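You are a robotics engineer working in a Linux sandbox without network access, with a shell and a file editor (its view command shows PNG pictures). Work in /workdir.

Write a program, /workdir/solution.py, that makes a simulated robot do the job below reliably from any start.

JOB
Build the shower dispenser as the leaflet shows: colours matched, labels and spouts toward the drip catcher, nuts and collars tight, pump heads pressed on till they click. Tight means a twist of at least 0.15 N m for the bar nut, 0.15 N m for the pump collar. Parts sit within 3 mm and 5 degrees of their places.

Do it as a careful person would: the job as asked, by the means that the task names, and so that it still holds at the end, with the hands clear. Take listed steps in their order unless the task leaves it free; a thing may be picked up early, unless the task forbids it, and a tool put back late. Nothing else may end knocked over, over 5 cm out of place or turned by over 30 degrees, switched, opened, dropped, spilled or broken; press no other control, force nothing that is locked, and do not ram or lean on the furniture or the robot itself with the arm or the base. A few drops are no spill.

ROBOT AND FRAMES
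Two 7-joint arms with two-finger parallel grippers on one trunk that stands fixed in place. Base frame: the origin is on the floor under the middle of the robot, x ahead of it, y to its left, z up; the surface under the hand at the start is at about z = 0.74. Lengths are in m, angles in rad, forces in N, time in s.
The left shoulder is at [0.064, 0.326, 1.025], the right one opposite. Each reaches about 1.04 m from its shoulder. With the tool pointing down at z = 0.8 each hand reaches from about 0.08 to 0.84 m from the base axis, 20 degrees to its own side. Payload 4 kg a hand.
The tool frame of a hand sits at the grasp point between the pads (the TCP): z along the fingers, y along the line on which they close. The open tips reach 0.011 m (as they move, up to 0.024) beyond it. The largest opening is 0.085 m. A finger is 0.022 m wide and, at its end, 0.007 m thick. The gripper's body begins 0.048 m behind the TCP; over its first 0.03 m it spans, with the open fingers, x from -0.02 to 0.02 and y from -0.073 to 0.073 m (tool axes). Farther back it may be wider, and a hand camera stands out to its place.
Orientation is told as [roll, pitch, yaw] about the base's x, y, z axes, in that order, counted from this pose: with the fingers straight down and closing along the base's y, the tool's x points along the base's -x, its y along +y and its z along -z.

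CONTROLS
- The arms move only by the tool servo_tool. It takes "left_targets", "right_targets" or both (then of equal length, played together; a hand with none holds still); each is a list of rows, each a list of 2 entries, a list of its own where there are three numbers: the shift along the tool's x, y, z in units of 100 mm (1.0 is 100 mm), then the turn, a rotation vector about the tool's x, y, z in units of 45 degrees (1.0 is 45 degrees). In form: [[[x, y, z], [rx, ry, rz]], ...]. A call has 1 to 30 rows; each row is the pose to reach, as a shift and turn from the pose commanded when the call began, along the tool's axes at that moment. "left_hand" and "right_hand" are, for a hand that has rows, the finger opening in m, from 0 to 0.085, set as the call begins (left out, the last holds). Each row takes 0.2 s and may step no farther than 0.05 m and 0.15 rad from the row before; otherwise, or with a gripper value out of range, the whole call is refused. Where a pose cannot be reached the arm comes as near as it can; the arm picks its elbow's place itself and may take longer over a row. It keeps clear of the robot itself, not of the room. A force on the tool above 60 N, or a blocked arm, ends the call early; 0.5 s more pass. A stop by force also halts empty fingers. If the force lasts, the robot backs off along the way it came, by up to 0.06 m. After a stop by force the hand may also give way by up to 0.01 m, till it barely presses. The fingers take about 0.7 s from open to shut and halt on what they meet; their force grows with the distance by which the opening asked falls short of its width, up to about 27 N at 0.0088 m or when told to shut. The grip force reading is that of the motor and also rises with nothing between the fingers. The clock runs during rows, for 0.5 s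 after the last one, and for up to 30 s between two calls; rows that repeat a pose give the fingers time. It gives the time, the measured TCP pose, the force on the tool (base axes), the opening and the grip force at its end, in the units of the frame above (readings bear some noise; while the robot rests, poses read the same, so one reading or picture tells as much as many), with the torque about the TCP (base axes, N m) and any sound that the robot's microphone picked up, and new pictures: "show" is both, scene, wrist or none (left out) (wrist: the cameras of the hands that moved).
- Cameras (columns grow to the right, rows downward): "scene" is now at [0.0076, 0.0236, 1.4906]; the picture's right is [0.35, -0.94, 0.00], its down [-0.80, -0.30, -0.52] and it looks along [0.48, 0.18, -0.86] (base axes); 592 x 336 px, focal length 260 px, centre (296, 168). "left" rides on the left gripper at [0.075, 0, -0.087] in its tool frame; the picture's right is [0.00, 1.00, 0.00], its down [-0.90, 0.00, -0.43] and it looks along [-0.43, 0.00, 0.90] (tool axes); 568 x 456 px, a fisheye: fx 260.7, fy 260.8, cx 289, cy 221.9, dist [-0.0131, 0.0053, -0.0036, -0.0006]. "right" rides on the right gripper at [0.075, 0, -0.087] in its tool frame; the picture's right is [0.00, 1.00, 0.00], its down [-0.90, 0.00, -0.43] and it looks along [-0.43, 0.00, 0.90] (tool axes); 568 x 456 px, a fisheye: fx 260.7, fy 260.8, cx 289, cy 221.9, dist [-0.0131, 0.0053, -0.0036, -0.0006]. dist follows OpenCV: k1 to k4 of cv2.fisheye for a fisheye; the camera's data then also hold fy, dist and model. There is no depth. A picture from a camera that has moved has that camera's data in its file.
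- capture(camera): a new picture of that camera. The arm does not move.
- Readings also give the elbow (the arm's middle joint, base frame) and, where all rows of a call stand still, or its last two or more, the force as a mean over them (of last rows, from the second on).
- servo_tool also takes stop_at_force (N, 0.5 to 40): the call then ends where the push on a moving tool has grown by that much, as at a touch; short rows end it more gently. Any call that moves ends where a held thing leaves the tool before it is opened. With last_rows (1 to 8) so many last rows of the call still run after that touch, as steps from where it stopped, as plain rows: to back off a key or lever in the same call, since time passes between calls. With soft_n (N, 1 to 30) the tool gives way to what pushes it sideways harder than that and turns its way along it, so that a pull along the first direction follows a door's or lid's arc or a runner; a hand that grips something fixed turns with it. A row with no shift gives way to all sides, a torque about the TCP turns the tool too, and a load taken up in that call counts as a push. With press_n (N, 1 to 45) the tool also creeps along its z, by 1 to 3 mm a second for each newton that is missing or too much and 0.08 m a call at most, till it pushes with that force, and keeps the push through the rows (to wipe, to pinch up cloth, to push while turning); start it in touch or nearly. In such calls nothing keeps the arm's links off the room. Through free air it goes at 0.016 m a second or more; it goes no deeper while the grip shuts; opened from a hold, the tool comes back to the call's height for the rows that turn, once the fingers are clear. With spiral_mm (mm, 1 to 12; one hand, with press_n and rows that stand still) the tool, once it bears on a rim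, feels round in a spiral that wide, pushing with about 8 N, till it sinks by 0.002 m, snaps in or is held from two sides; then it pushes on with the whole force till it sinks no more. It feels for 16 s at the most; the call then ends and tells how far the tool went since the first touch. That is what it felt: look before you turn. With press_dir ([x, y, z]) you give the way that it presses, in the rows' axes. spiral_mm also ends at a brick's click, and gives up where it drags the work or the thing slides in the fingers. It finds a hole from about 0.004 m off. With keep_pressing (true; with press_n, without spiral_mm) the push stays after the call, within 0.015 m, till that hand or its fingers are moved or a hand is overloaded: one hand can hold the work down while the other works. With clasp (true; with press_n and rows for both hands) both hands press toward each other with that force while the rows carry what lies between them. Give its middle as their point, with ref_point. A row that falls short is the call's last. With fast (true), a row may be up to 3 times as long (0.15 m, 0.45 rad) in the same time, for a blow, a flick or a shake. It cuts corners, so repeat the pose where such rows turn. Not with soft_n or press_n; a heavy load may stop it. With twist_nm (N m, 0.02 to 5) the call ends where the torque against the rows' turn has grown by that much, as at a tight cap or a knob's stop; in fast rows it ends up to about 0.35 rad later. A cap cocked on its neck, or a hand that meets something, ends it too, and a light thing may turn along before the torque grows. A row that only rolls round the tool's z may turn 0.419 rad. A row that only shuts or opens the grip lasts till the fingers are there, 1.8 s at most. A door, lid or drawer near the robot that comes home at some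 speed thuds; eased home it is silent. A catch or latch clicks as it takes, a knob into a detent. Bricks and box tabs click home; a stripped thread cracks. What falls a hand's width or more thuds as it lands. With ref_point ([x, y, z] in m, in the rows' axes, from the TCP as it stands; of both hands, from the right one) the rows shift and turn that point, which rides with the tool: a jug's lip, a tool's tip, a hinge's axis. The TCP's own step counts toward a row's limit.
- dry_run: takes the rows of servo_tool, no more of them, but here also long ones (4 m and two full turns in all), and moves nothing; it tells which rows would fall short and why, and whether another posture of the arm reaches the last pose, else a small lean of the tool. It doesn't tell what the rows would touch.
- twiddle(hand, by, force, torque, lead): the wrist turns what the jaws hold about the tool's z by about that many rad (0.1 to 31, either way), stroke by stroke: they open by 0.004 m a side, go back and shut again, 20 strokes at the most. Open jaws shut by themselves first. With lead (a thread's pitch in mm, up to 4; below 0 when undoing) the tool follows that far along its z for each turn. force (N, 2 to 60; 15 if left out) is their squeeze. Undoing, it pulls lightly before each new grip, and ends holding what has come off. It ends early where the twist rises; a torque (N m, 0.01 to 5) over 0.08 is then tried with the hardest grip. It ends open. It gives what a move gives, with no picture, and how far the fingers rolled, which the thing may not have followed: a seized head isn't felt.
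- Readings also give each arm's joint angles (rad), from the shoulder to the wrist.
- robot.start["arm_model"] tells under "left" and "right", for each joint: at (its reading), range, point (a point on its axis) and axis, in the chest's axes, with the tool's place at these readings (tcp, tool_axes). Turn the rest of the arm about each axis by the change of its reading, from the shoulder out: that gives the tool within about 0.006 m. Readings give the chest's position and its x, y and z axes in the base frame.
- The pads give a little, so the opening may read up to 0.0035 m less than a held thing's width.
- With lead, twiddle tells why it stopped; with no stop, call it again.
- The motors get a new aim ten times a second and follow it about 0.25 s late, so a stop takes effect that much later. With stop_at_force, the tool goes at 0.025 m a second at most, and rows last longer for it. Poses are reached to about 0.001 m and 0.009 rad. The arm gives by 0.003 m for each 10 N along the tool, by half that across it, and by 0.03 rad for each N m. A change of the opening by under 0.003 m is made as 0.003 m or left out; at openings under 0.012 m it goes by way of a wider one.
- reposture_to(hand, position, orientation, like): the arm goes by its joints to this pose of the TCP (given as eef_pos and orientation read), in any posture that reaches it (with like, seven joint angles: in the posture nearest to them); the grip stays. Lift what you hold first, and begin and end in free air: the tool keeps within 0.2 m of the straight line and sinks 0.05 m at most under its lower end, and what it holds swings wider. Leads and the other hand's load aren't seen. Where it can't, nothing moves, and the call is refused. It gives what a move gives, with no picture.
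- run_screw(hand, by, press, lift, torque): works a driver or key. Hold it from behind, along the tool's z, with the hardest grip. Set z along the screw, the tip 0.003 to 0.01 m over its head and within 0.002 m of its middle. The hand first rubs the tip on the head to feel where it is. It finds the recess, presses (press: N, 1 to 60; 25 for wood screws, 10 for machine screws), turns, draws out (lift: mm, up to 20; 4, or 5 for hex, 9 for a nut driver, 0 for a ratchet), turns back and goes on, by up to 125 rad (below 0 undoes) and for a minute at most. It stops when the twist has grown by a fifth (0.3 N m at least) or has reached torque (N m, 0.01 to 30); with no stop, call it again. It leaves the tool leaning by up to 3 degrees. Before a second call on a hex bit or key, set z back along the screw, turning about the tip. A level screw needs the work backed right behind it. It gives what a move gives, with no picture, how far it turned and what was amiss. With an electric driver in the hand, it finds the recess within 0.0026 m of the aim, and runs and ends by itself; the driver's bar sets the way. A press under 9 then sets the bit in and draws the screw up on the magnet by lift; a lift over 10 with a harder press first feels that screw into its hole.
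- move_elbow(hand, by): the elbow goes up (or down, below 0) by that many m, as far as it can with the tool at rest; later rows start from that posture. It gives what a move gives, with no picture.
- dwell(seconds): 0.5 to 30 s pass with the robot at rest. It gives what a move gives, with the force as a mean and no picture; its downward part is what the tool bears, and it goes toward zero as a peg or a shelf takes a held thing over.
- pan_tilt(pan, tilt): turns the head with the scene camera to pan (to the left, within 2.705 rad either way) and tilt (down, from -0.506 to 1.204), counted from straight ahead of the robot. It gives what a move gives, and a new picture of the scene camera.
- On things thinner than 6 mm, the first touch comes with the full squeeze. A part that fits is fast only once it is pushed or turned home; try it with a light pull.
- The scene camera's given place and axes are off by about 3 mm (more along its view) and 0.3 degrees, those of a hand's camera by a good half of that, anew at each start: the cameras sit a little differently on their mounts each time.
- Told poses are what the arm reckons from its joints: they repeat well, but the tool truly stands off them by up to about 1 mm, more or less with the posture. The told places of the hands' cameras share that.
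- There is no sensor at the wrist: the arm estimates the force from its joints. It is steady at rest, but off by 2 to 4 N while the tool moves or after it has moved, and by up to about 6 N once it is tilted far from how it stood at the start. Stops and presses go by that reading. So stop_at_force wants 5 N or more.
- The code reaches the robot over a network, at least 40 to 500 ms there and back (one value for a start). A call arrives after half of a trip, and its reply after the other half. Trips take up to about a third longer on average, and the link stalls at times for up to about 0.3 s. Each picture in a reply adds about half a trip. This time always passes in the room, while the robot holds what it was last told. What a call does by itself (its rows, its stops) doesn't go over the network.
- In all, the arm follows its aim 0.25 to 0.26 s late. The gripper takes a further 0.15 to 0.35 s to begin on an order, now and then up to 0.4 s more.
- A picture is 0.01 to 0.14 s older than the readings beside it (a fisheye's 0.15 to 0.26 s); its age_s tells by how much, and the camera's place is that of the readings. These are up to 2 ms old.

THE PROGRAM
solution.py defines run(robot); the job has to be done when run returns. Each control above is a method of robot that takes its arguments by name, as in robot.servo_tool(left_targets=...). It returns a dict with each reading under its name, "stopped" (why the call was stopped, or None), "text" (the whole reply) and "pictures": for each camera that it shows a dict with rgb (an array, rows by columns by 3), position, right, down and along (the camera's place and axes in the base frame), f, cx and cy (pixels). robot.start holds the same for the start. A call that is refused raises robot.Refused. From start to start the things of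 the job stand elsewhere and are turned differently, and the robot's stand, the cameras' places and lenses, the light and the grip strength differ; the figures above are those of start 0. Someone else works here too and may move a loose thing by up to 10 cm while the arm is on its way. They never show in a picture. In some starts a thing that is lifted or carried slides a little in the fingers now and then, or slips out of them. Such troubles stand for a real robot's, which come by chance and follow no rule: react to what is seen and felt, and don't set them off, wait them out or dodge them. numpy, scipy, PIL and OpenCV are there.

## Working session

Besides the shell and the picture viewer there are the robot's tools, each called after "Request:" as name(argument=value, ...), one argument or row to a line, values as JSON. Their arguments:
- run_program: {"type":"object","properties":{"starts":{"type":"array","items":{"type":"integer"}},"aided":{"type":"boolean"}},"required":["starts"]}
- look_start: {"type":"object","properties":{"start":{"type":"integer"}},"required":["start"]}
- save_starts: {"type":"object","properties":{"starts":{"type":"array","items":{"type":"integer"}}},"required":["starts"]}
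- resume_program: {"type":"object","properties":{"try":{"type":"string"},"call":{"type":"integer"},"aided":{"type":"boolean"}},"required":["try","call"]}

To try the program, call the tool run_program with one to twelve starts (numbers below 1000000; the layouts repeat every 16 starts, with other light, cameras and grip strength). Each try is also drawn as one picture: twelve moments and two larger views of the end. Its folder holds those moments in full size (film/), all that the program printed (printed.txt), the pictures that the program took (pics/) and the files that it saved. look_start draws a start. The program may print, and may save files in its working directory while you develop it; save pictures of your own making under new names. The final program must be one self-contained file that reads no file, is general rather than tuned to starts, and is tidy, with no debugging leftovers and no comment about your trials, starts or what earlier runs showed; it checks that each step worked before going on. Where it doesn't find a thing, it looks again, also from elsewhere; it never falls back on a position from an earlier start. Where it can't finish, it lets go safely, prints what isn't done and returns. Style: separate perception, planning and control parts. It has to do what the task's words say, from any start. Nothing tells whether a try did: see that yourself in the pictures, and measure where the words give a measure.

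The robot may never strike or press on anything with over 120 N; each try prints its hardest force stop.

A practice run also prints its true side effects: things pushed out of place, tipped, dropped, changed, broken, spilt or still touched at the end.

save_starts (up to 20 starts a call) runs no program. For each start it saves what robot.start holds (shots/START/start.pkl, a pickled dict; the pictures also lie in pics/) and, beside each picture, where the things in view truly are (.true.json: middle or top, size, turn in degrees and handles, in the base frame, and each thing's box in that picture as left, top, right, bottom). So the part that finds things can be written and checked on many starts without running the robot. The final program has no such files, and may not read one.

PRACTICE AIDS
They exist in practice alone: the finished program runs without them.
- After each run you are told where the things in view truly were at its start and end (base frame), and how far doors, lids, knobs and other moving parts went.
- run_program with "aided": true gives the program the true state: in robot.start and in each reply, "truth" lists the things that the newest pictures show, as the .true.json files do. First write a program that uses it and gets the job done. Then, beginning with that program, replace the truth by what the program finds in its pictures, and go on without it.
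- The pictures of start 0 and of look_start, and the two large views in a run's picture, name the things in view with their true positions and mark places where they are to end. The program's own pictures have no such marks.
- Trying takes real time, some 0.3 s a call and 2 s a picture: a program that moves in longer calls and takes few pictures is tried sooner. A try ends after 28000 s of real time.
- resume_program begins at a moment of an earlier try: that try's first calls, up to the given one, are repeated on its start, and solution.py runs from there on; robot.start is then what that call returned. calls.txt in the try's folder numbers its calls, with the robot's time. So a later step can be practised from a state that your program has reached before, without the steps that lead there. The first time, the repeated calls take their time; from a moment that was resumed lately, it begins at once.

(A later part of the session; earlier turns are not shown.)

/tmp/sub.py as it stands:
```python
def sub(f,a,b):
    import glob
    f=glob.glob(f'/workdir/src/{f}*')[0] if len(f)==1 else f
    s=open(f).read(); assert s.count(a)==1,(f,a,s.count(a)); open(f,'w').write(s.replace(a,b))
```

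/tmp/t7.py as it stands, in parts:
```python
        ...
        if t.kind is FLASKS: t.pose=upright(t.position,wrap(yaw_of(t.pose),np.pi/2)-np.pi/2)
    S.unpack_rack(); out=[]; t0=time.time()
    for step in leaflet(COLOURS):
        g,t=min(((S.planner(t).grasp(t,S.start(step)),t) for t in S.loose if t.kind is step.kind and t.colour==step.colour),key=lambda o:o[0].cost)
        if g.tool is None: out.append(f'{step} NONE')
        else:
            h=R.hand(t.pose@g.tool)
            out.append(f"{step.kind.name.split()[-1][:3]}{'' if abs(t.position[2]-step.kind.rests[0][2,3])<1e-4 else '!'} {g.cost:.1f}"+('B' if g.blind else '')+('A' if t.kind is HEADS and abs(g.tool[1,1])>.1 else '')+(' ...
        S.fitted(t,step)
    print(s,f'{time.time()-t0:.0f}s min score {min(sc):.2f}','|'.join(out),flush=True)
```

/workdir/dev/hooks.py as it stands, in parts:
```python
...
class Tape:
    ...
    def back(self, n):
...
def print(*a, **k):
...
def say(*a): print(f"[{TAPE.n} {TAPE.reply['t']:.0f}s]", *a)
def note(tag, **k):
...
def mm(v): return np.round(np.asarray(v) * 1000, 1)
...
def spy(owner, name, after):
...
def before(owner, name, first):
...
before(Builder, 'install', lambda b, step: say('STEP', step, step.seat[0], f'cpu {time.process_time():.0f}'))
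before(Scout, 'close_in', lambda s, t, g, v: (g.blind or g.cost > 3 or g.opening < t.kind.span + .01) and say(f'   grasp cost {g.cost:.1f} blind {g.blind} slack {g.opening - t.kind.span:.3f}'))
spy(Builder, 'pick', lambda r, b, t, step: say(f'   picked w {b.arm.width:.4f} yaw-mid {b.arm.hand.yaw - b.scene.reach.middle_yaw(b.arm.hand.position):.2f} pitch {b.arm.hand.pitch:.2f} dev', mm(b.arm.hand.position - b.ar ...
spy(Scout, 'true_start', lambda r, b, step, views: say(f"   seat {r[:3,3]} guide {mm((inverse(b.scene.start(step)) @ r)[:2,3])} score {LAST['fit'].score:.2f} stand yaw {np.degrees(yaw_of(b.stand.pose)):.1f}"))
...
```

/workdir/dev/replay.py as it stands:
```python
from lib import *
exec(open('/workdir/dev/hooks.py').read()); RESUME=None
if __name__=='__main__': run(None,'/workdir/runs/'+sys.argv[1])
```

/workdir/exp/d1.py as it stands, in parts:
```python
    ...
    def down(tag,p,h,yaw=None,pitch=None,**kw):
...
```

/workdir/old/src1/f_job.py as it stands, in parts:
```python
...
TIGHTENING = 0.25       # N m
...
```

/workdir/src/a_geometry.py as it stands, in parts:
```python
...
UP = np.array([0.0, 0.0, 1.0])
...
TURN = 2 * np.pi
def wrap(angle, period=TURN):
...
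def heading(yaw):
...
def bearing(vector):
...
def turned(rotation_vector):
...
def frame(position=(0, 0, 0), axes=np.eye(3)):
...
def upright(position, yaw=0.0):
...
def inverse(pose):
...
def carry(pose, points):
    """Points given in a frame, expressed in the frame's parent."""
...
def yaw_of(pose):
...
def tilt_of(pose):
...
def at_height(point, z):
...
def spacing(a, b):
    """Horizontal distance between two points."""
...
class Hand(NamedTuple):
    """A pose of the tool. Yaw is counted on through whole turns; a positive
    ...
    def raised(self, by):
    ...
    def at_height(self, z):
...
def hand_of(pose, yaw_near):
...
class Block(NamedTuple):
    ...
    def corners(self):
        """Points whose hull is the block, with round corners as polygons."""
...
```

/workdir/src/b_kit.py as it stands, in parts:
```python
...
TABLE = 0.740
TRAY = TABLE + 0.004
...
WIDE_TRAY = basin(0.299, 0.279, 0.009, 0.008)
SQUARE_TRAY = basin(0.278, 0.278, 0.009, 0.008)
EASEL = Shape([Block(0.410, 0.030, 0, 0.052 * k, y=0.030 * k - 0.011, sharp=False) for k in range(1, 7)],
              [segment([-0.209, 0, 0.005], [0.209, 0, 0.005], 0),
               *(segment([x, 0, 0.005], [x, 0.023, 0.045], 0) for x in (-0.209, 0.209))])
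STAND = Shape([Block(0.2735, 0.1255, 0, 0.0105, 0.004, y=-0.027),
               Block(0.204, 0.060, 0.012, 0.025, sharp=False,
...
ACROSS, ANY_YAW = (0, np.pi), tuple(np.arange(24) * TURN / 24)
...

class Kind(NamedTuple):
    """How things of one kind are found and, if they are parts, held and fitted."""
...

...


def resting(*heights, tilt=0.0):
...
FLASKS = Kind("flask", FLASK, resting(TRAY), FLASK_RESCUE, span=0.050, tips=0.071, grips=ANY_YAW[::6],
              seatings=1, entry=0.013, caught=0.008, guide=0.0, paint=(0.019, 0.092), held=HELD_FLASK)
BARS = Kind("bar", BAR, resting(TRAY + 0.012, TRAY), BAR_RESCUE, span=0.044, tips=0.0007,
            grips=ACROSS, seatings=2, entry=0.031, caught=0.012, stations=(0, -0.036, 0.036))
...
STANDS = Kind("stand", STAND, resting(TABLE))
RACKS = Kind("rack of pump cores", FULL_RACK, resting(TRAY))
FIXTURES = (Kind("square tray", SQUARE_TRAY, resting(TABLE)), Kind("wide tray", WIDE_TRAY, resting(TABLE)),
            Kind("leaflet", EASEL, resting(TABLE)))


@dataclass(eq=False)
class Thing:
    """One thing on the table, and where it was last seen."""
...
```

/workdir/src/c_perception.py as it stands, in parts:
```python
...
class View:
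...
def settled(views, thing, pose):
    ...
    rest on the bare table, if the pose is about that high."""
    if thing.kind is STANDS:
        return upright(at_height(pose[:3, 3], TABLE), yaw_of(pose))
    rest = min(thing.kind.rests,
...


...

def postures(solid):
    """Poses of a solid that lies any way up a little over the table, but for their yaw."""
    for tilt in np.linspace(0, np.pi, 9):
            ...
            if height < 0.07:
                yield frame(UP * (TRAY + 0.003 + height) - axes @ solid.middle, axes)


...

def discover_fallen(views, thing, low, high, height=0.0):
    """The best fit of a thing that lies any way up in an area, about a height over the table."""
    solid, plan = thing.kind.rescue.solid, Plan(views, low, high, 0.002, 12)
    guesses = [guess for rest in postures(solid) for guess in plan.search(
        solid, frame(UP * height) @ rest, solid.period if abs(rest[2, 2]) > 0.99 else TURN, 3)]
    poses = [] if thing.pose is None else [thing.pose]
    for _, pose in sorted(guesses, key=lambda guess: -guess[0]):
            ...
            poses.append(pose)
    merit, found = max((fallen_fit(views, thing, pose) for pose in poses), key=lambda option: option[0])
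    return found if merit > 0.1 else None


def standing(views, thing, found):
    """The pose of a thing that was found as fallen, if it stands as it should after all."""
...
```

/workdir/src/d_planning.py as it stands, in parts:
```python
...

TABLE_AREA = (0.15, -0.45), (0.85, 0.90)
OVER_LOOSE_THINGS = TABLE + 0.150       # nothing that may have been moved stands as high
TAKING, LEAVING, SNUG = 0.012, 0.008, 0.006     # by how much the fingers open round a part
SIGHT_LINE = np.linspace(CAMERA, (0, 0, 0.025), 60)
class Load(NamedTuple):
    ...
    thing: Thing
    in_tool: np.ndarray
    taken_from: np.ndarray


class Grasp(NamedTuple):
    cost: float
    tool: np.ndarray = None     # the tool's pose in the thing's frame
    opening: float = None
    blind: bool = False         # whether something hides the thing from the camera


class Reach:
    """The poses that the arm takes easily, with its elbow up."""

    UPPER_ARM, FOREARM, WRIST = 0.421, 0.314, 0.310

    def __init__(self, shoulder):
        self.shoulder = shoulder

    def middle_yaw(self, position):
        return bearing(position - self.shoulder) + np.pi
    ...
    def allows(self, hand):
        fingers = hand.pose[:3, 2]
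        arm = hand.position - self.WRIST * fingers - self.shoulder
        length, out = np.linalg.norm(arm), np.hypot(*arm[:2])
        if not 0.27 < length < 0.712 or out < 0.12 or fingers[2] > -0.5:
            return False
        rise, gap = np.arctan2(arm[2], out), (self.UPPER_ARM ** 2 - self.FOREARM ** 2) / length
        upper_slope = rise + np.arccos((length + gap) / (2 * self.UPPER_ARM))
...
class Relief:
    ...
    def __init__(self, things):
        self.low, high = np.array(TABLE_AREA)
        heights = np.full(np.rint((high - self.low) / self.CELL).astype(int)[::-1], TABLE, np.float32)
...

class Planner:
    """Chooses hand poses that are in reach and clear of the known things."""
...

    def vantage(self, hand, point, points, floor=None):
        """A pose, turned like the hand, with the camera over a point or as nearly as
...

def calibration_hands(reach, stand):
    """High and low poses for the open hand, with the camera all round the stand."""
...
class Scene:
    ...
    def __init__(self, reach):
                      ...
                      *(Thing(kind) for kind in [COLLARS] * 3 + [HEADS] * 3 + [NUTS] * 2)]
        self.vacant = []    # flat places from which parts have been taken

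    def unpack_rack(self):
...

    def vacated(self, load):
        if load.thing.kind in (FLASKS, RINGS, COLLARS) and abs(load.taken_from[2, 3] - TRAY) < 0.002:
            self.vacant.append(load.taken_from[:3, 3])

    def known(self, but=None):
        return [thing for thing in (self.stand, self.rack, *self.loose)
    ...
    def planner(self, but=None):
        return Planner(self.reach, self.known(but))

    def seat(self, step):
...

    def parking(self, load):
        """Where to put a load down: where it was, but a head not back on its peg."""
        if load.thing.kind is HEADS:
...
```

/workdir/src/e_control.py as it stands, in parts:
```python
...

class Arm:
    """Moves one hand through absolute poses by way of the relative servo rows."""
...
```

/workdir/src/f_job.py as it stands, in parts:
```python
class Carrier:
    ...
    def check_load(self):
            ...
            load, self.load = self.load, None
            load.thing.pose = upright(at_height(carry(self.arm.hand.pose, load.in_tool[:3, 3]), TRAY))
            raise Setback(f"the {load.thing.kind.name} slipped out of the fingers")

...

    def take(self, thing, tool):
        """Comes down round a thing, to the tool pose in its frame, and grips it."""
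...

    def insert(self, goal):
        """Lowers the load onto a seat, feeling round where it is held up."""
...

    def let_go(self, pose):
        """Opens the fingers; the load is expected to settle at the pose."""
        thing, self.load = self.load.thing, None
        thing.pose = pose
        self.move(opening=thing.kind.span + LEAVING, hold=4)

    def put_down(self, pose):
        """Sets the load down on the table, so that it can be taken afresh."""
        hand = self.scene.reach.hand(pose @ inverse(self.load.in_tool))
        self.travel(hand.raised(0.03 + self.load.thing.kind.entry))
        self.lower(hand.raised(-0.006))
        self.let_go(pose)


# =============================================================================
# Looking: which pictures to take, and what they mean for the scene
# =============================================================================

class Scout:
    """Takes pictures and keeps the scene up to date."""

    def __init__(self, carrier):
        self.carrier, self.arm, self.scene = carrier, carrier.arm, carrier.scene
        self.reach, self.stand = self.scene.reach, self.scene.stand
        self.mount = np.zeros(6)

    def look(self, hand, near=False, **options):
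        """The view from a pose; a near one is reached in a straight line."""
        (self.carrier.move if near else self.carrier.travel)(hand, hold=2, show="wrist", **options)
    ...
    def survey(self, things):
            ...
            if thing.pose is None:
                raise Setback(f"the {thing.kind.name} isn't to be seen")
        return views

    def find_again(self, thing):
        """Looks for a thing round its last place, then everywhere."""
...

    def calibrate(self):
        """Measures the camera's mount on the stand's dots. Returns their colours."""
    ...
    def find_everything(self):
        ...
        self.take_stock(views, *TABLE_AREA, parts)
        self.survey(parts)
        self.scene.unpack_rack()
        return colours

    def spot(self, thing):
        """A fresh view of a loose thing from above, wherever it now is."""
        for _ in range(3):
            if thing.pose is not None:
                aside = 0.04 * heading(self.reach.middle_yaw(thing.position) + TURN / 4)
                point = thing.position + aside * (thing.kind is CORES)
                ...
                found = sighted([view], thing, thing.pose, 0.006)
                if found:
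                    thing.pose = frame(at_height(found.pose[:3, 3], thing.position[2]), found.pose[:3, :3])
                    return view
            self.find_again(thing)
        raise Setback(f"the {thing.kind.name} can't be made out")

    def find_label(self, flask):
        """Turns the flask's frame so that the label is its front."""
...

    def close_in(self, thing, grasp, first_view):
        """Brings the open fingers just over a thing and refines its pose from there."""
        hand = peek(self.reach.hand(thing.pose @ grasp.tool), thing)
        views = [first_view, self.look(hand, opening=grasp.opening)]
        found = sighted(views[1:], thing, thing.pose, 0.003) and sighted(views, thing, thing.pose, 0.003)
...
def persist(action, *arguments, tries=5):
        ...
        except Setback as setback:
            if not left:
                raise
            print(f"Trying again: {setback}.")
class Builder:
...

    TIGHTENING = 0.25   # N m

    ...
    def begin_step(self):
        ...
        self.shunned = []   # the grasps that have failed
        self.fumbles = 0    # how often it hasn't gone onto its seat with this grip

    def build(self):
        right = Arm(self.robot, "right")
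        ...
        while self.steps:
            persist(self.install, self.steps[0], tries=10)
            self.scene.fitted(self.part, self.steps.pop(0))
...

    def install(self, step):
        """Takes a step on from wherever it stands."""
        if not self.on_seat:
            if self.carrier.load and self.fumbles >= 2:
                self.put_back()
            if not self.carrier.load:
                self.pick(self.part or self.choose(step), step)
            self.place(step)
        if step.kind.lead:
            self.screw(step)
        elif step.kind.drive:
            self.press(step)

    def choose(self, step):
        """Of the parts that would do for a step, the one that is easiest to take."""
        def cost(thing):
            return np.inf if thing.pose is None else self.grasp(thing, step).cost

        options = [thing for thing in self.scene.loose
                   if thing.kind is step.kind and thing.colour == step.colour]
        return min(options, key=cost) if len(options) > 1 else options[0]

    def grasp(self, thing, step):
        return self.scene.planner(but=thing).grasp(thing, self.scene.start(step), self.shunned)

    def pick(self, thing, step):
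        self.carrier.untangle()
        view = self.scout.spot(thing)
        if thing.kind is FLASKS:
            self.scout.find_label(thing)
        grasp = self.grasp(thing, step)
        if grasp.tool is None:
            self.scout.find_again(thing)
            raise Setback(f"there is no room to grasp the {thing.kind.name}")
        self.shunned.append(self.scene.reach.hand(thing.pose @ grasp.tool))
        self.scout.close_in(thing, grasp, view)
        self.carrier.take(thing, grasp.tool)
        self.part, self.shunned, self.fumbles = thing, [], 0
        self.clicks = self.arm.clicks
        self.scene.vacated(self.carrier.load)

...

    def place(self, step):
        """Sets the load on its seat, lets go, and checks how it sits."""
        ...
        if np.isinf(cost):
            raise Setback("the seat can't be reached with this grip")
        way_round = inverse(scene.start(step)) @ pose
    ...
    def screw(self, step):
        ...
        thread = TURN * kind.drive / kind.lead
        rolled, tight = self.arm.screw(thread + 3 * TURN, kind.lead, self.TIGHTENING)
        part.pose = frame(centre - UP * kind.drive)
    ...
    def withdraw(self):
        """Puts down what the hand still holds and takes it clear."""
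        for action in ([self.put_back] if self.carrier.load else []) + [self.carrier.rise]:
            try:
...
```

```bash
cd /workdir && cat > /tmp/e5.py <<'E'
from sub import sub
import re
s=open('/workdir/src/b_kit.py').read()
a=s.index('EASEL = '); b=s.index('STAND = Shape'); open('/workdir/src/b_kit.py','w').write(s[:a]+s[b:])
sub('b','''FIXTURES = (Kind("square tray", SQUARE_TRAY, resting(TABLE)), Kind("wide tray", WIDE_TRAY, resting(TABLE)),
            Kind("leaflet", EASEL, resting(TABLE)))''','''SQUARE_TRAYS = Kind("tray under the bar", SQUARE_TRAY, resting(TABLE))
WIDE_TRAYS = Kind("tray under the rack", WIDE_TRAY, resting(TABLE))''')
sub('c','''    if thing.kind is STANDS:
''','''    if thing.kind in (STANDS, SQUARE_TRAYS, WIDE_TRAYS):
''')
sub('b','''class Kind(NamedTuple):''','''@dataclass(eq=False)
class Kind:''')
sub('c','''def discover_fallen(views, thing, low, high, height=0.0):
    """The best fit of a thing that lies any way up in an area, about a height over the table."""
    solid, plan = thing.kind.rescue.solid, Plan(views, low, high, 0.002, 12)
    guesses = [guess for rest in postures(solid) for guess in plan.search(
        solid, frame(UP * height) @ rest, solid.period if abs(rest[2, 2]) > 0.99 else TURN, 3)]
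''','''def discover_fallen(views, thing, low, high, floors):
    """The best fit of a thing that lies any way up in an area, at about one of these heights."""
    solid, plan = thing.kind.rescue.solid, Plan(views, low, high, 0.002, 12)
    guesses = [guess for floor in floors for rest in postures(solid, floor)
               for guess in plan.search(solid, rest, solid.period if abs(rest[2, 2]) > 0.99 else TURN, 3)]
''')
sub('c','''def postures(solid):
    """Poses of a solid that lies any way up a little over the table, but for their yaw."""''','''def postures(solid, floor):
    """Poses of a solid that lies any way up on a floor, but for their yaw."""''')
sub('c','''frame(UP * (TRAY + 0.003 + height)''','''frame(UP * (floor + height)''')
sub('c','''    merit, found = max((fallen_fit(views, thing, pose) for pose in poses), key=lambda option: option[0])
    return found if merit > 0.1 else None
''','''    merit, found = max((fallen_fit(views, thing, pose) for pose in poses), key=lambda option: option[0])
    if thing.kind.rescue.two_faced and found.pose[2, 2] < 0:
        found = found._replace(pose=found.pose @ frame(2 * solid.middle, turned([np.pi, 0, 0])))
    return found if merit > 0.1 else None
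''')
# ---------------- planning
sub('d','''    in_tool: np.ndarray
    taken_from: np.ndarray


class Grasp(NamedTuple):
    cost: float
    tool: np.ndarray = None     # the tool's pose in the thing's frame
    opening: float = None
    blind: bool = False         # whether something hides the thing from the camera
''','''    in_tool: np.ndarray
    span: float
    home: np.ndarray = None     # the pose at which it may be put back


class Grasp(NamedTuple):
    cost: float
    load: Load = None           # the thing as it will lie in the hand
    opening: float = None
    blind: bool = False         # whether something hides the thing from the camera

    @property
    def pose(self):
        return self.load.thing.pose @ inverse(self.load.in_tool)
''')
sub('d','''    def __init__(self, shoulder):
        self.shoulder = shoulder
''','''    def __init__(self, shoulder):
        self.shoulder = shoulder
        self.back = np.inf      # the x from which the leaflet's board slopes up
''')
sub('d','''        arm = hand.position - self.WRIST * fingers - self.shoulder
        length, out = np.linalg.norm(arm), np.hypot(*arm[:2])
        if not 0.27 < length < 0.712 or out < 0.12 or fingers[2] > -0.5:
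            return False
''','''        wrist = hand.position - self.WRIST * fingers
        arm = wrist - self.shoulder
        length, out = np.linalg.norm(arm), np.hypot(*arm[:2])
        if not 0.27 < length < 0.712 or out < 0.12 or fingers[2] > -0.5:
            return False
        if wrist[0] + 0.06 > self.back + 0.55 * (wrist[2] - TABLE):
            return False
''')
s=open('/workdir/src/d_planning.py').read()
a=s.index('class Planner:'); b=s.index('    def vantage(')
new='''def pinch(thing, waist, closing, lean):
    """The tool's pose, leaning about the line on which it closes, with the pads over
    a point of a thing, and the thing's width there."""
    extent = np.vstack([block.corners() for block in thing.shape.blocks
                        if block.bottom - 0.011 < waist[2] < block.top + 0.011]) @ closing
    middle = waist + closing * ((extent.min() + extent.max()) / 2 - waist @ closing)
    across, span = thing.pose[:3, :3] @ closing, np.ptp(extent)
    level = Hand(np.zeros(3), bearing(across) - TURN / 4, 0, np.arcsin(np.clip(across[2], -1, 1)))
    axes = level.pose[:3, :3] @ turned([0, lean, 0])
    return frame(carry(thing.pose, middle) - axes[:, 2] * (tip_reach(span) - 0.011), axes), span


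class Planner:
    """Chooses hand poses that are in reach and clear of the known things."""

    LEANS = (0.0, 0.15, 0.3, 0.45, 0.6, 0.75, -0.15, -0.3, -0.45, -0.6, -0.75)
    STEEP_LEANS = (0.0, 0.3, 0.6, 0.87, 1.0, -0.3, -0.58, -0.7)

    def __init__(self, reach, things):
        self.reach, self.things, self.relief = reach, things, Relief(things)
        self.landings = {}

    def cost(self, hand, load, slack):
        """Of coming down to this pose for a part, or going up from it."""
        lowest = carry(hand.pose @ load.in_tool, load.thing.shape.hull)[:, 2].min()
        lifted = hand.raised(max(OVER_LOOSE_THINGS - lowest, load.thing.kind.entry + 0.03))
        if not (self.reach.allows(hand) and self.reach.allows(lifted)):
            return np.inf
        return self.reach.strain(hand) + self.relief.crowding(bulk(min(load.span + slack, WIDEST)), hand)

    def seating(self, load, seat):
        """The cheapest way round to set a load on its seat: (cost, its pose there). A
        part that has fallen has to be stood up first, but for a core, which can't stand."""
        kind = load.thing.kind
        if load.thing.fallen and kind is not CORES:
            return np.inf, None
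        poses = [seat @ upright((0, 0, 0), k * TURN / kind.seatings) for k in range(kind.seatings)]
        costs = [self.cost(self.reach.hand(pose @ inverse(load.in_tool)), load, LEAVING) for pose in poses]
        return min(costs), poses[np.argmin(costs)]

    def landing(self, load, places):
        """The cheapest way to set a load aside, as near upright as the grip allows:
        (cost, its pose there)."""
        shape = load.thing.shape
        key = np.rint(carry(load.in_tool, [shape.middle, shape.middle + 0.03 * UP]) / 0.003).tobytes()
        if key not in self.landings:
            self.landings[key] = min(self.set_downs(load, places), key=lambda way: way[0],
                                     default=(np.inf, None))
        return self.landings[key]

    def set_downs(self, load, places):
        """The ways to set a load down. On its side, it has to lie so that it can be stood up."""
        shape = load.thing.shape
        for up in load.thing.kind.rescue.landings:
            x, y, z = load.in_tool[:3, :3] @ up
            pitch = np.arctan2(x, -z)
            if abs(y) > 0.1 or not -0.73 < pitch < 1.02:
                continue
            for place, yaw in product(places, ANY_YAW[::2]):
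                tool = Hand(np.zeros(3), yaw, pitch).pose
                foot = carry(tool @ load.in_tool, shape.hull)[:, 2].min()
                fall = max(foot - carry(tool, bulk(load.span))[:, 2].min(), 0)
                tool[:3, 3] = place - at_height(carry(tool @ load.in_tool, shape.middle), foot - fall)
                hand, pose = self.reach.hand(tool), tool @ load.in_tool
                if fall > 0.007 or self.relief.headroom(carry(load.in_tool, shape_skin(shape)),
                                                        hand)[:, 2].min() < 0:
                    continue
                cost = self.cost(hand, load, LEAVING) + 300 * fall + 10 * (1 - up[2])
                if abs(up[2]) < 0.5:
                    righting = Hand(hand.position + 0.01 * UP, bearing(pose[:3, 2]), 1.0)
                    cost += self.cost(self.reach.hand(righting.pose), load, ROOMY)
                yield cost, pose

    def takings(self, thing):
        """The ways to take a thing that stands as it should."""
        kind = thing.kind
        for yaw, lean, station in product(kind.grips, self.LEANS, kind.stations):
            tool = frame((station, 0, 0)) @ grip(kind, yaw, lean)
            hand, load = self.reach.hand(thing.pose @ tool), Load(thing, inverse(tool), kind.span)
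            for slack, price in ((TAKING, 0.0), (SNUG, 1.0)):
                cost = self.cost(hand, load, slack) + price
                if np.isfinite(cost):
                    blind = self.relief.headroom(SIGHT_LINE, peek(hand, thing))[:, 1].min() < 0
                    cost += 2 * abs(lean) + 10 * abs(station) + 1.5 * blind + askew(kind, yaw)
                    yield Grasp(cost, load, kind.span + slack, blind)

    def pinchings(self, thing):
        """The ways to take a thing that lies any way up. The hand is raised off what is
        under it, as long as the pads still cover the thing."""
        rescue, with_thing = thing.kind.rescue, Relief([*self.things, thing])
        for (rank, waist), closing in product(enumerate(rescue.waists), rescue.closings):
            slope = abs(thing.pose[2, :3] @ closing)
            for lean, slack in product(self.STEEP_LEANS if slope < 0.55 else (), (ROOMY, TAKING, SNUG)):
                tool, span = pinch(thing, np.array(waist), closing, lean)
                hand, opening = self.reach.hand(tool), min(span + slack, WIDEST)
                rise = max(0.0015 - min(with_thing.headroom(bulk(opening), hand)[:, 0].min(),
                                        self.relief.headroom(bulk(span), hand)[:, 0].min()), 0)
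                if rise < 0.011 * (np.cos(lean) + abs(np.sin(lean))) - 0.003:
                    hand = hand.raised(rise)
                    load = Load(thing, inverse(hand.pose) @ thing.pose, span)
                    cost = (self.cost(hand, load, slack) + 4 * slope + 60 * rise + 0.2 * rank
                            + 100 * (ROOMY - slack) + 40 * max(span - thing.kind.span, 0) + 0.5 * (lean < 0))
                    yield Grasp(cost, load, opening)

    def grasp(self, thing, seat, places, shunned=()):
        """The cheapest way to take a thing to its seat or, failing that, to one of the
        places. Hands like the shunned ones have failed before."""
        def price(option):
            return option.cost + sum((option.pose[:3, 1] @ other[:3, 1]) ** 2 * option.pose[:3, 2] @ other[:3, 2]
                                     for other in shunned)

        best = Grasp(np.inf)
        for option in sorted((self.pinchings if thing.fallen else self.takings)(thing), key=price):
            if price(option) >= best.cost - 0.1:
                break
            onward = np.inf if seat is None else self.seating(option.load, seat)[0]
            if np.isinf(onward) and price(option) + 10 < best.cost:
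                onward = 10 + self.landing(option.load, places)[0]
            if price(option) + onward < best.cost:
                best = option._replace(cost=price(option) + onward)
        return best

'''
open('/workdir/src/d_planning.py','w').write(s[:a]+new+s[b:])
sub('d','''TAKING, LEAVING, SNUG = 0.012, 0.008, 0.006     # by how much the fingers open round a part''','''ROOMY, TAKING, LEAVING, SNUG = 0.020, 0.012, 0.008, 0.006   # by how much the fingers open round a part
WIDEST = 0.085''')
sub('d','''        self.vacant = []    # flat places from which parts have been taken
''','''        self.trays = Thing(SQUARE_TRAYS), Thing(WIDE_TRAYS)
''')
sub('d','''    def vacated(self, load):
        if load.thing.kind in (FLASKS, RINGS, COLLARS) and abs(load.taken_from[2, 3] - TRAY) < 0.002:
            self.vacant.append(load.taken_from[:3, 3])

''','')
sub('d','''        return Planner(self.reach, self.known(but))
''','''        return Planner(self.reach, self.known(but) + [tray for tray in self.trays if tray.pose is not None])

    def gap(self, point, thing):
        """How far a point is from a thing, seen from above."""
        return np.hypot(*(carry(thing.pose, shape_skin(thing.shape)) - point)[:, :2].T).min()

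    def places(self, but=None):
        """The roomiest places for setting a thing aside: on the square tray, away from
        the bar's supports, and on the table beside it, away from the stand."""
        tray = self.trays[0]
        if tray.pose is None:
            return []
        pose = upright(tray.position + 0.001 * UP, wrap(yaw_of(tray.pose), TURN / 4))
        away = np.sign(tray.position[1] - self.stand.position[1])
        on_tray = carry(pose, list(product((-0.015, 0.03, 0.075), np.linspace(-0.07, 0.07, 5), [TRAY - TABLE])))
        room = [min(self.gap(place, thing) for thing in self.known(but)) for place in on_tray]
        roomy = [on_tray[k] for k in np.argsort(room)[-5:] if room[k] > 0.055]
        return [*roomy, *carry(pose, [(x, 0.21 * away, 0) for x in (-0.04, 0.03)])]
''')
s=open('/workdir/src/d_planning.py').read()
a=s.index('\n    def parking('); open('/workdir/src/d_planning.py','w').write(s[:a])
# ---------------- control
sub('e','''class Arm:''','''class Impasse(Setback):
    """A setback that another try wouldn't get round."""


class Arm:''')
sub('f','''            load.thing.pose = upright(at_height(carry(self.arm.hand.pose, load.in_tool[:3, 3]), TRAY))
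''','''            load.thing.pose, load.thing.fallen = upright(at_height(self.arm.hand.position, TRAY)), True
''')
s=open('/workdir/src/f_job.py').read()
a=s.index('    def take(self, thing, tool):'); b=s.index('    def insert(')
s=s[:a]+'''    def take(self, grasp):
        """Comes down round a thing from just over it, and grips it."""
        load, hand = grasp.load, hand_of(grasp.pose, self.arm.commanded.yaw)
        thing = load.thing
        self.move(hand.at_height(self.arm.commanded.position[2]))
        if self.lower(hand) > (0.004 if thing.fallen else 0.002):
            raise Setback(f"the fingers were held up beside the {thing.kind.name}")
        self.move(opening=0.0, hold=4)
        if abs(self.arm.width - load.span) > (0.3 * load.span if thing.fallen else 0.003):
            self.move(opening=grasp.opening, hold=4)
            raise Setback(f"the fingers missed the {thing.kind.name}")
        in_tool = between_pads(load.in_tool, inverse(self.arm.hand.pose) @ thing.pose)
        home = None if thing.fallen or thing.kind is HEADS else thing.pose      # not back on a peg
        self.load, thing.pose = load._replace(in_tool=in_tool, home=home), None

'''+s[b:]
a=s.index('    def let_go('); b=s.index('\n\n# =====')
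s=s[:a]+'''    def let_go(self, pose):
        """Opens the fingers; the load is expected to settle at the pose."""
        load, self.load = self.load, None
        load.thing.pose = pose
        self.move(opening=min(max(load.span, self.arm.width) + LEAVING, WIDEST), hold=4)

    def put_down(self, pose):
        hand = self.scene.reach.hand(pose @ inverse(self.load.in_tool))
        self.travel(hand.raised(0.025))
        self.lower(hand.raised(-0.008))
        self.let_go(pose)

    def set_aside(self):
        """Puts the load down in the open, as near upright as its grip allows."""
        thing = self.load.thing
        cost, pose = self.scene.planner().landing(self.load, self.scene.places())
        if np.isinf(cost):
            raise Setback(f"there is no room to set the {thing.kind.name} down")
        thing.fallen = True
        self.put_down(pose)

    def put_back(self):
        """Puts the load down, so that it can be taken afresh."""
        if self.load.home is None:
            self.set_aside()
        else:
            self.put_down(self.load.home)
'''+s[b:]
a=s.index('    def find_again('); b=s.index('    def calibrate(')
s=s[:a]+'''    def views_over(self, places, floor):
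        """Views with the camera over these places, the TCP no lower than the floor."""
        planner, points = self.scene.planner(), self.carrier.bulk()
        hands = [planner.overlook(place, points, floor) for place in places]
        return [self.look(hand) for hand in hands if hand]

    def find_again(self, thing):
        """Looks for a thing round its last place, upright or fallen, then everywhere."""
        last = thing.pose
        if last is not None and not thing.fallen:
            centre, span = thing.position, 0.13 + thing.shape.radius
            views = self.views_over(places_round(self.reach, centre, 0.07), 0.99)
            self.take_stock(views, centre - span, centre + span, [thing])
        if last is not None and thing.kind.rescue and (thing.fallen or thing.pose is None):
            thing.pose, centre = last, carry(last, thing.shape.middle)
            for low, high in ((centre - 0.19, centre + 0.19), LOOSE_AREA):
                if self.find_fallen(thing, low, high):
                    return
            thing.pose, thing.fallen = None, False
        self.survey([thing])

    def find_fallen(self, thing, low, high):
        """Searches an area for a part that may lie any way up, and then looks closely
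        at what seems to be it. Returns whether it was found."""
        def search(places, floor, low, high, floors):
            views = self.views_over(places, floor)
            for view in views:
                view.ignore(self.scene.planner(but=thing).things)
            return views, discover_fallen(views, thing, low, high, floors)

        size, stand_top = thing.kind.rescue.solid.radius, TABLE + 0.117
        floors = [TRAY + 0.003] + [stand_top] * (size < 0.04)
        _, found = search(places_over(low, high), 0.99, low[:2] - size / 2, high[:2] + size / 2, floors)
        if not found:
            return False
        thing.pose = found.pose
        middle, foot = thing.middle, carry(found.pose, thing.shape.hull)[:, 2].min()
        places = [middle, *places_round(self.reach, middle, 0.045 + 0.3 * size)]
        views, found = search(places, middle[2] + 0.04 + size, middle - 0.03 - size, middle + 0.03 + size, [foot])
        if not found:
            return False
        level = standing(views, thing, found)
        thing.pose, thing.fallen = (found.pose, True) if level is None else (level, False)
        return True

    def find_trays(self, views):
        """Finds the trays under the bar and the rack. The leaflet stands behind them."""
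        bar = next(thing for thing in self.scene.loose if thing.kind is BARS)
        for tray, content in zip(self.scene.trays, (bar, self.scene.rack)):
            found = discover(Plan(views, content.position - 0.3, content.position + 0.3), tray, [])
            tray.pose = found and settled(views, tray, found.pose)
        self.reach.back = 0.03 + max(carry(thing.pose, thing.shape.hull)[:, 0].max()
                                     for thing in self.scene.planner().things)

'''+s[b:]
open('/workdir/src/f_job.py','w').write(s)
sub('f','''                raise Setback(f"the {thing.kind.name} isn't to be seen")''','''                raise Impasse(f"the {thing.kind.name} isn't to be seen")''')
sub('f','''        self.survey(parts)
''','''        self.survey(parts)
        self.find_trays(views)
''')
sub('f','''        """A fresh view of a loose thing from above, wherever it now is."""
        for _ in range(3):
            if thing.pose is not None:
''','''        """Brings a loose thing's pose up to date, wherever it now is. Returns a fresh
        view of it from above, unless it lies fallen."""
        for _ in range(3):
            if thing.pose is not None and not thing.fallen:
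''')
sub('f','''            self.find_again(thing)
        raise Setback(f"the {thing.kind.name} can't be made out")''','''            self.find_again(thing)
            if thing.fallen:
                return None
        raise Setback(f"the {thing.kind.name} can't be made out")''')
sub('f','''    def close_in(self, thing, grasp, first_view):
        """Brings the open fingers just over a thing and refines its pose from there."""
        hand = peek(self.reach.hand(thing.pose @ grasp.tool), thing)
''','''    def close_in(self, grasp, first_view):
        """Brings the open fingers just over a thing and refines its pose from there."""
        thing = grasp.load.thing
        hand = peek(self.reach.hand(grasp.pose), thing)
''')
sub('f','''            if found:
                thing.pose = found.pose
                return True
        return False
''','''            thing.fallen = not found
            if found:
                thing.pose = found.pose
                return True
        return False
''')
sub('f','''            if not left:
                raise''','''            if not left or isinstance(setback, Impasse):
                raise''')
sub('f','''    TIGHTENING = 0.25   # N m''','''    TIGHTENING = 0.22   # N m''')
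sub('f','''        self.fumbles = 0    # how often it hasn't gone onto its seat with this grip
''','''        self.fumbles = 0    # how often it hasn't gone onto its seat with this grip
        self.clicks = self.arm.clicks
''')
sub('f','tries=10)','tries=14)')
sub('f','thread + 3 * TURN','thread + 5 * TURN')
s=open('/workdir/src/f_job.py').read()
a=s.index('    def install('); b=s.index('    def place(')
s=s[:a]+'''    def install(self, step):
        """Takes a step on from wherever it stands."""
        load = self.carrier.load
        if load and (self.fumbles >= 2 or load.thing is not self.part):
            self.carrier.put_back()
        if not (self.on_seat or self.carrier.load):
            part = self.part or self.choose(step)
            self.pick(part, self.scene.start(step))
            self.begin_step()
            self.part = part
        if not self.on_seat:
            self.place(step)
        if step.kind.lead:
            self.screw(step)
        elif step.kind.drive:
            self.press(step)

    def choose(self, step):
        """Of the parts that would do for a step, the one that is easiest to take."""
        def cost(thing):
            return np.inf if thing.pose is None else self.grasp(thing, self.scene.start(step)).cost

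        options = [thing for thing in self.scene.loose
                   if thing.kind is step.kind and thing.colour == step.colour]
        return min(options, key=cost) if len(options) > 1 else options[0]

    def grasp(self, thing, seat=None):
        return self.scene.planner(but=thing).grasp(thing, seat, self.scene.places(but=thing), self.shunned)

    def pick(self, thing, seat=None):
        """Takes a thing up for a seat, or for setting it aside."""
        self.carrier.untangle()
        view = self.scout.spot(thing)
        if thing.kind is FLASKS and seat is not None and not thing.fallen:
            self.scout.find_label(thing)
        grasp = self.grasp(thing, seat)
        if not grasp.load:
            if seat is not None:
                self.make_room(thing)
            raise Setback(f"there was no room to grasp the {thing.kind.name}")
        self.shunned.append(grasp.pose)
        if thing.fallen:
            self.carrier.travel(self.scene.reach.hand(grasp.pose).raised(0.03), opening=grasp.opening)
        else:
            self.scout.close_in(grasp, view)
        self.carrier.take(grasp)

    def make_room(self, thing):
        """Sets aside the nearest neighbour of a thing that can be taken."""
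        gaps = {other: self.scene.gap(thing.middle, other)
                for other in self.scene.known(but=thing) if other in self.scene.loose}
        for other in sorted(gaps, key=gaps.get):
            if gaps[other] < 0.09 and self.grasp(other).load:
                self.pick(other)
                return self.carrier.set_aside()

'''+s[b:]
open('/workdir/src/f_job.py','w').write(s)
sub('f','''            raise Setback("the seat can't be reached with this grip")''','''            carrier.set_aside()
            raise Setback(f"the {kind.name} was set down for a better grip")''')
sub('f','''([self.put_back] if self.carrier.load else [])''','''([self.carrier.put_back] if self.carrier.load else [])''')
sub('d','''def calibration_hands(''','''def places_over(low, high):
    """Places all over an area, in rows there and back."""
    xs, ys = (np.linspace(low[k] + 0.07, high[k] - 0.07, round((high[k] - low[k]) / 0.125)) for k in (0, 1))
    return [np.array([x, y, TABLE]) for k, x in enumerate(xs) for y in ys[::(-1) ** k]]


def places_round(reach, centre, radius):
    """Places on those sides of a point from which the camera can look back at it."""
    return [centre + radius * heading(reach.middle_yaw(centre) + k * TURN / 4) for k in (1, 2, 3)]


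def calibration_hands(''')
sub('d','''TABLE_AREA = (0.15, -0.45), (0.85, 0.90)
''','''TABLE_AREA = np.array([(0.15, -0.45), (0.85, 0.90)])
LOOSE_AREA = np.array([(0.22, -0.40), (0.74, 0.85)])    # where a fallen part may get to
''')
sub('d','self.low, high = np.array(TABLE_AREA)','self.low, high = TABLE_AREA')
# hooks
sub('/workdir/dev/hooks.py',"before(Scout, 'close_in', lambda s, t, g, v: (g.blind or g.cost > 3 or g.opening < t.kind.span + .01) and say(f'   grasp cost {g.cost:.1f} blind {g.blind} slack {g.opening - t.kind.span:.3f}'))",
"""before(Carrier, 'take', lambda s, g: (g.blind or g.cost > 3 or g.opening < g.load.span + .01) and say(f'   grasp cost {g.cost:.1f} blind {g.blind} span {g.load.span:.3f} slack {g.opening - g.load.span:.3f} tcp in thing', mm(inverse(g.load.in_tool)[:3,3])))
spy(globals(), 'discover_fallen', lambda r, views, t, low, high, floors: say('   fallen?', len(views), t.kind.name, r and f'{carry(r.pose, t.shape.middle)} tilt {np.degrees(tilt_of(r.pose)):.0f} score {r.score:.2f} seen {r.seen:.2f}', truth_of(t)))
before(Scout, 'find_fallen', lambda s, t, low, high: note('search', kind=t.kind.name, colour=t.colour, pose=t.pose, low=low, high=high, mount=s.mount, known=[(k.kind.name, k.pose, None if k.shape is k.kind.shape else (list(map(tuple, k.shape.blocks)), k.shape.drawn)) for k in s.scene.planner(but=t).things]))
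spy(Scout, 'find_fallen', lambda r, s, t, low, high: (note('searched', ok=r, pose=t.pose, fallen=t.fallen), say('   searched', r, 'fallen', t.fallen, f'cpu {time.process_time():.0f}')))
spy(Carrier, 'put_down', lambda r, c, pose: say(f'   put down at {pose[:3,3]} tilt {np.degrees(tilt_of(pose)):.0f} pitch {c.arm.hand.pitch:.2f} F {c.arm.force} cpu {time.process_time():.0f}'))
def truth_of(t):
    key = {'bar': 'locking', 'pump head': 'head', 'pump core': 'core'}.get(t.kind.name, t.kind.name)
    return [(k['centre'], k.get('tilt')) for k in TAPE.truth if key in k['name'] and (k.get('tilt') or t.pose is None or spacing(k['centre'], t.position) < 0.25)]""")
sub('/workdir/dev/hooks.py',"lambda r, b, t, step: say(f'   picked w {b.arm.width:.4f} yaw-mid {b.arm.hand.yaw - b.scene.reach.middle_yaw(b.arm.hand.position):.2f} pitch {b.arm.hand.pitch:.2f} dev'","lambda r, b, t, step=None: say(f'   picked w {b.arm.width:.4f} yaw-mid {b.arm.hand.yaw - b.scene.reach.middle_yaw(b.arm.hand.position):.2f} pitch {b.arm.hand.pitch:.2f} roll {b.arm.hand.roll:.2f} dev'")
sub('/tmp/t7.py',"S.planner(t).grasp(t,S.start(step))","S.planner(t).grasp(t,S.start(step),S.places(t))")
sub('/tmp/t7.py',"g.tool is None","g.load is None"); sub('/tmp/t7.py',"t.pose@g.tool","g.pose"); sub('/tmp/t7.py',"abs(g.tool[1,1])","abs(g.load.in_tool[1,1])")
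sub('/tmp/t7.py',"    S.unpack_rack();","    sc_=Scout.__new__(Scout); sc_.scene=S; sc_.reach=R; sc_.find_trays(V['survey']); print('  ',[t.position.round(3) for t in S.trays],round(R.back,3))\n    S.unpack_rack();")
sub('/tmp/t7.py',"S.fitted(t,step)\n","S.fitted(t,step)\n    pickle.dump([(t.kind.name,t.colour,t.pose) for t in INV],open(f'/tmp/inv{s}.pkl','wb'))\n")
sub('/tmp/t7.py',"out=[]; t0","INV=[Thing(t.kind,t.colour,t.pose) for t in S.planner().things]; out=[]; t0")
E
dev/py /tmp/e5.py && (OMP_NUM_THREADS=1 dev/py /tmp/t7.py 16 17 18 19 20 21 > /tmp/o1 2>&1 & OMP_NUM_THREADS=1 dev/py /tmp/t7.py 22 23 24 25 26 27 > /tmp/o2 2>&1; wait; cat /tmp/o1 /tmp/o2)
```

```text
   [array([0.43, 0.57, 0.74]), array([ 0.429, -0.051,  0.74 ])] 0.609
16 28s min score 0.63 cat 1.4|fla 0.1|fla 0.1|fla 0.2|bar 0.2|nut 0.1|nut 0.1|rin 0.2|rin 0.2|rin 0.2|cor 0.0|cor 0.0|cor 0.6 p0.15|col 0.2|col 0.2|col 0.2|hea 0.4|hea 0.4|hea 0.5
   [array([0.434, 0.621, 0.74 ]), array([ 0.429, -0.001,  0.74 ])] 0.629
17 22s min score 0.65 cat 1.4|fla 0.2|fla 0.3|fla 0.2|bar 0.2|nut 0.1|nut 0.1|rin 0.2|rin 0.2|rin 0.2|cor 0.0|cor 0.0|cor 0.0|col 0.2|col 0.2|col 0.2|hea 0.1|hea 0.5|hea 0.6
   [array([0.478, 0.419, 0.74 ]), array([ 0.478, -0.199,  0.74 ])] 0.657
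18 24s min score 0.70 cat 1.4|fla 0.1|fla 0.1|fla 0.2|bar 0.2|nut 0.7 p0.15|nut 1.3 p0.30|rin 0.2|rin 0.2|rin 0.2|cor 1.2 p0.30|cor 1.8 p0.45|cor 2.4 p0.60|col 0.2|col 0.2|col 0.2|hea 0.6 p0.15|hea 0.8 p0.20|hea! 3.8A p0.22
   [array([0.429, 0.521, 0.74 ]), array([ 0.438, -0.085,  0.74 ])] 0.618
19 25s min score 0.60 cat 0.8|fla 0.2|fla 0.2|fla 0.2|bar 0.2|nut 0.1|nut 0.1|rin 0.2|rin 0.2|rin 0.2|cor 0.0|cor 0.6 p0.15|cor 1.2 p0.30|col 0.3|col 0.2|col 0.2|hea 0.4|hea! 0.7|hea! 1.9A p-0.10
   [array([0.428, 0.521, 0.74 ]), array([ 0.431, -0.088,  0.74 ])] 0.617
20 28s min score 0.68 cat 1.4|fla 0.1|fla 0.1|fla 0.2|bar 0.2|nut 0.1|nut 0.1|rin 0.2|rin 0.2|rin 0.2|cor 0.0|cor 0.0|cor 0.6 p0.15|col 0.2|col 0.2|col 0.2|hea 0.0|hea! 0.1 p0.11|hea 0.6 p0.14
   [array([0.483, 0.457, 0.74 ]), array([ 0.479, -0.149,  0.74 ])] 0.659
21 23s min score 0.68 cat 1.4|fla 0.1|fla 0.0|fla 0.0|bar 0.2|nut 0.1|nut 0.7 p0.15|rin 0.2|rin 0.2|rin 0.2|cor 0.6 p0.15|cor 1.2 p0.30|cor 1.8 p0.45|col 0.2|col 0.2|col 0.3|hea 0.0|hea 0.0|hea 1.2 p0.30
   [array([0.482, 0.544, 0.74 ]), array([ 0.48 , -0.096,  0.74 ])] 0.667
22 24s min score 0.66 cat 1.4|fla 0.1|fla 0.2|fla 0.1|bar 0.2|nut 0.0|nut 0.1|rin 0.2|rin 0.2|rin 0.2|cor 0.0|cor 0.6 p0.15|cor 1.2 p0.30|col 0.2|col 0.2|col 0.2|hea 0.8 p0.16|hea 1.0|hea! 0.9
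   [array([0.439, 0.651, 0.74 ]), array([ 0.429, -0.001,  0.74 ])] 0.611
23 25s min score 0.65 cat 1.4|fla 0.1|fla 0.1|fla 0.1|bar 0.2|nut 0.1|nut 0.1|rin 0.2|rin 0.2|rin 0.2|cor 0.0|cor 0.0|cor 0.0|col 0.3|col 0.3|col 0.3|hea 0.0|hea! 0.5 p0.24|hea 0.6 p0.14
   [array([0.382, 0.471, 0.74 ]), array([ 0.383, -0.142,  0.74 ])] 0.569
24 27s min score 0.64 cat 1.4|fla 0.0|fla 0.0|fla 0.0|bar 0.2|nut 0.1|nut 0.1|rin 0.2|rin 0.2|rin 0.2|cor 0.0|cor 0.6 p0.15|cor 1.2 p0.30|col 0.2|col 0.2|col 0.2|hea! 0.1|hea 0.5|hea 0.6
   [array([0.429, 0.574, 0.74 ]), array([ 0.429, -0.049,  0.74 ])] 0.609
25 28s min score 0.67 cat 1.4|fla 0.0|fla 0.0|fla 0.0|bar 0.2|nut 0.1|nut 0.1|rin 0.2|rin 0.2|rin 0.2|cor 0.0|cor 0.0|cor 0.6 p0.15|col 0.2|col 0.3|col 0.2|hea 0.1|hea 0.1|hea! 0.1
   [array([0.43, 0.52, 0.74]), array([ 0.43, -0.1 ,  0.74])] 0.63
26 28s min score 0.65 cat 1.4|fla 0.1|fla 0.2|fla 0.2|bar 0.2|nut 0.1|nut 0.1|rin 0.2|rin 0.2|rin 0.2|cor 0.0|cor 0.6 p0.15|cor 1.2 p0.30|col 0.2|col 0.2|col 0.2|hea 0.1|hea 0.2 p-0.11|hea 0.4
   [array([0.533, 0.562, 0.74 ]), array([ 0.522, -0.049,  0.74 ])] 0.724
27 22s min score 0.69 cat 1.2|fla 0.1|fla 0.2|fla 0.1|bar 0.2|nut 0.1|nut 0.1|rin 0.2|rin 0.2|rin 0.2|cor 0.6 p0.15|cor 1.2 p0.30|cor 1.2 p0.30|col 0.2|col 0.2|col 0.2|hea 0.2|hea! 0.3 p0.17|hea! 0.5
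```

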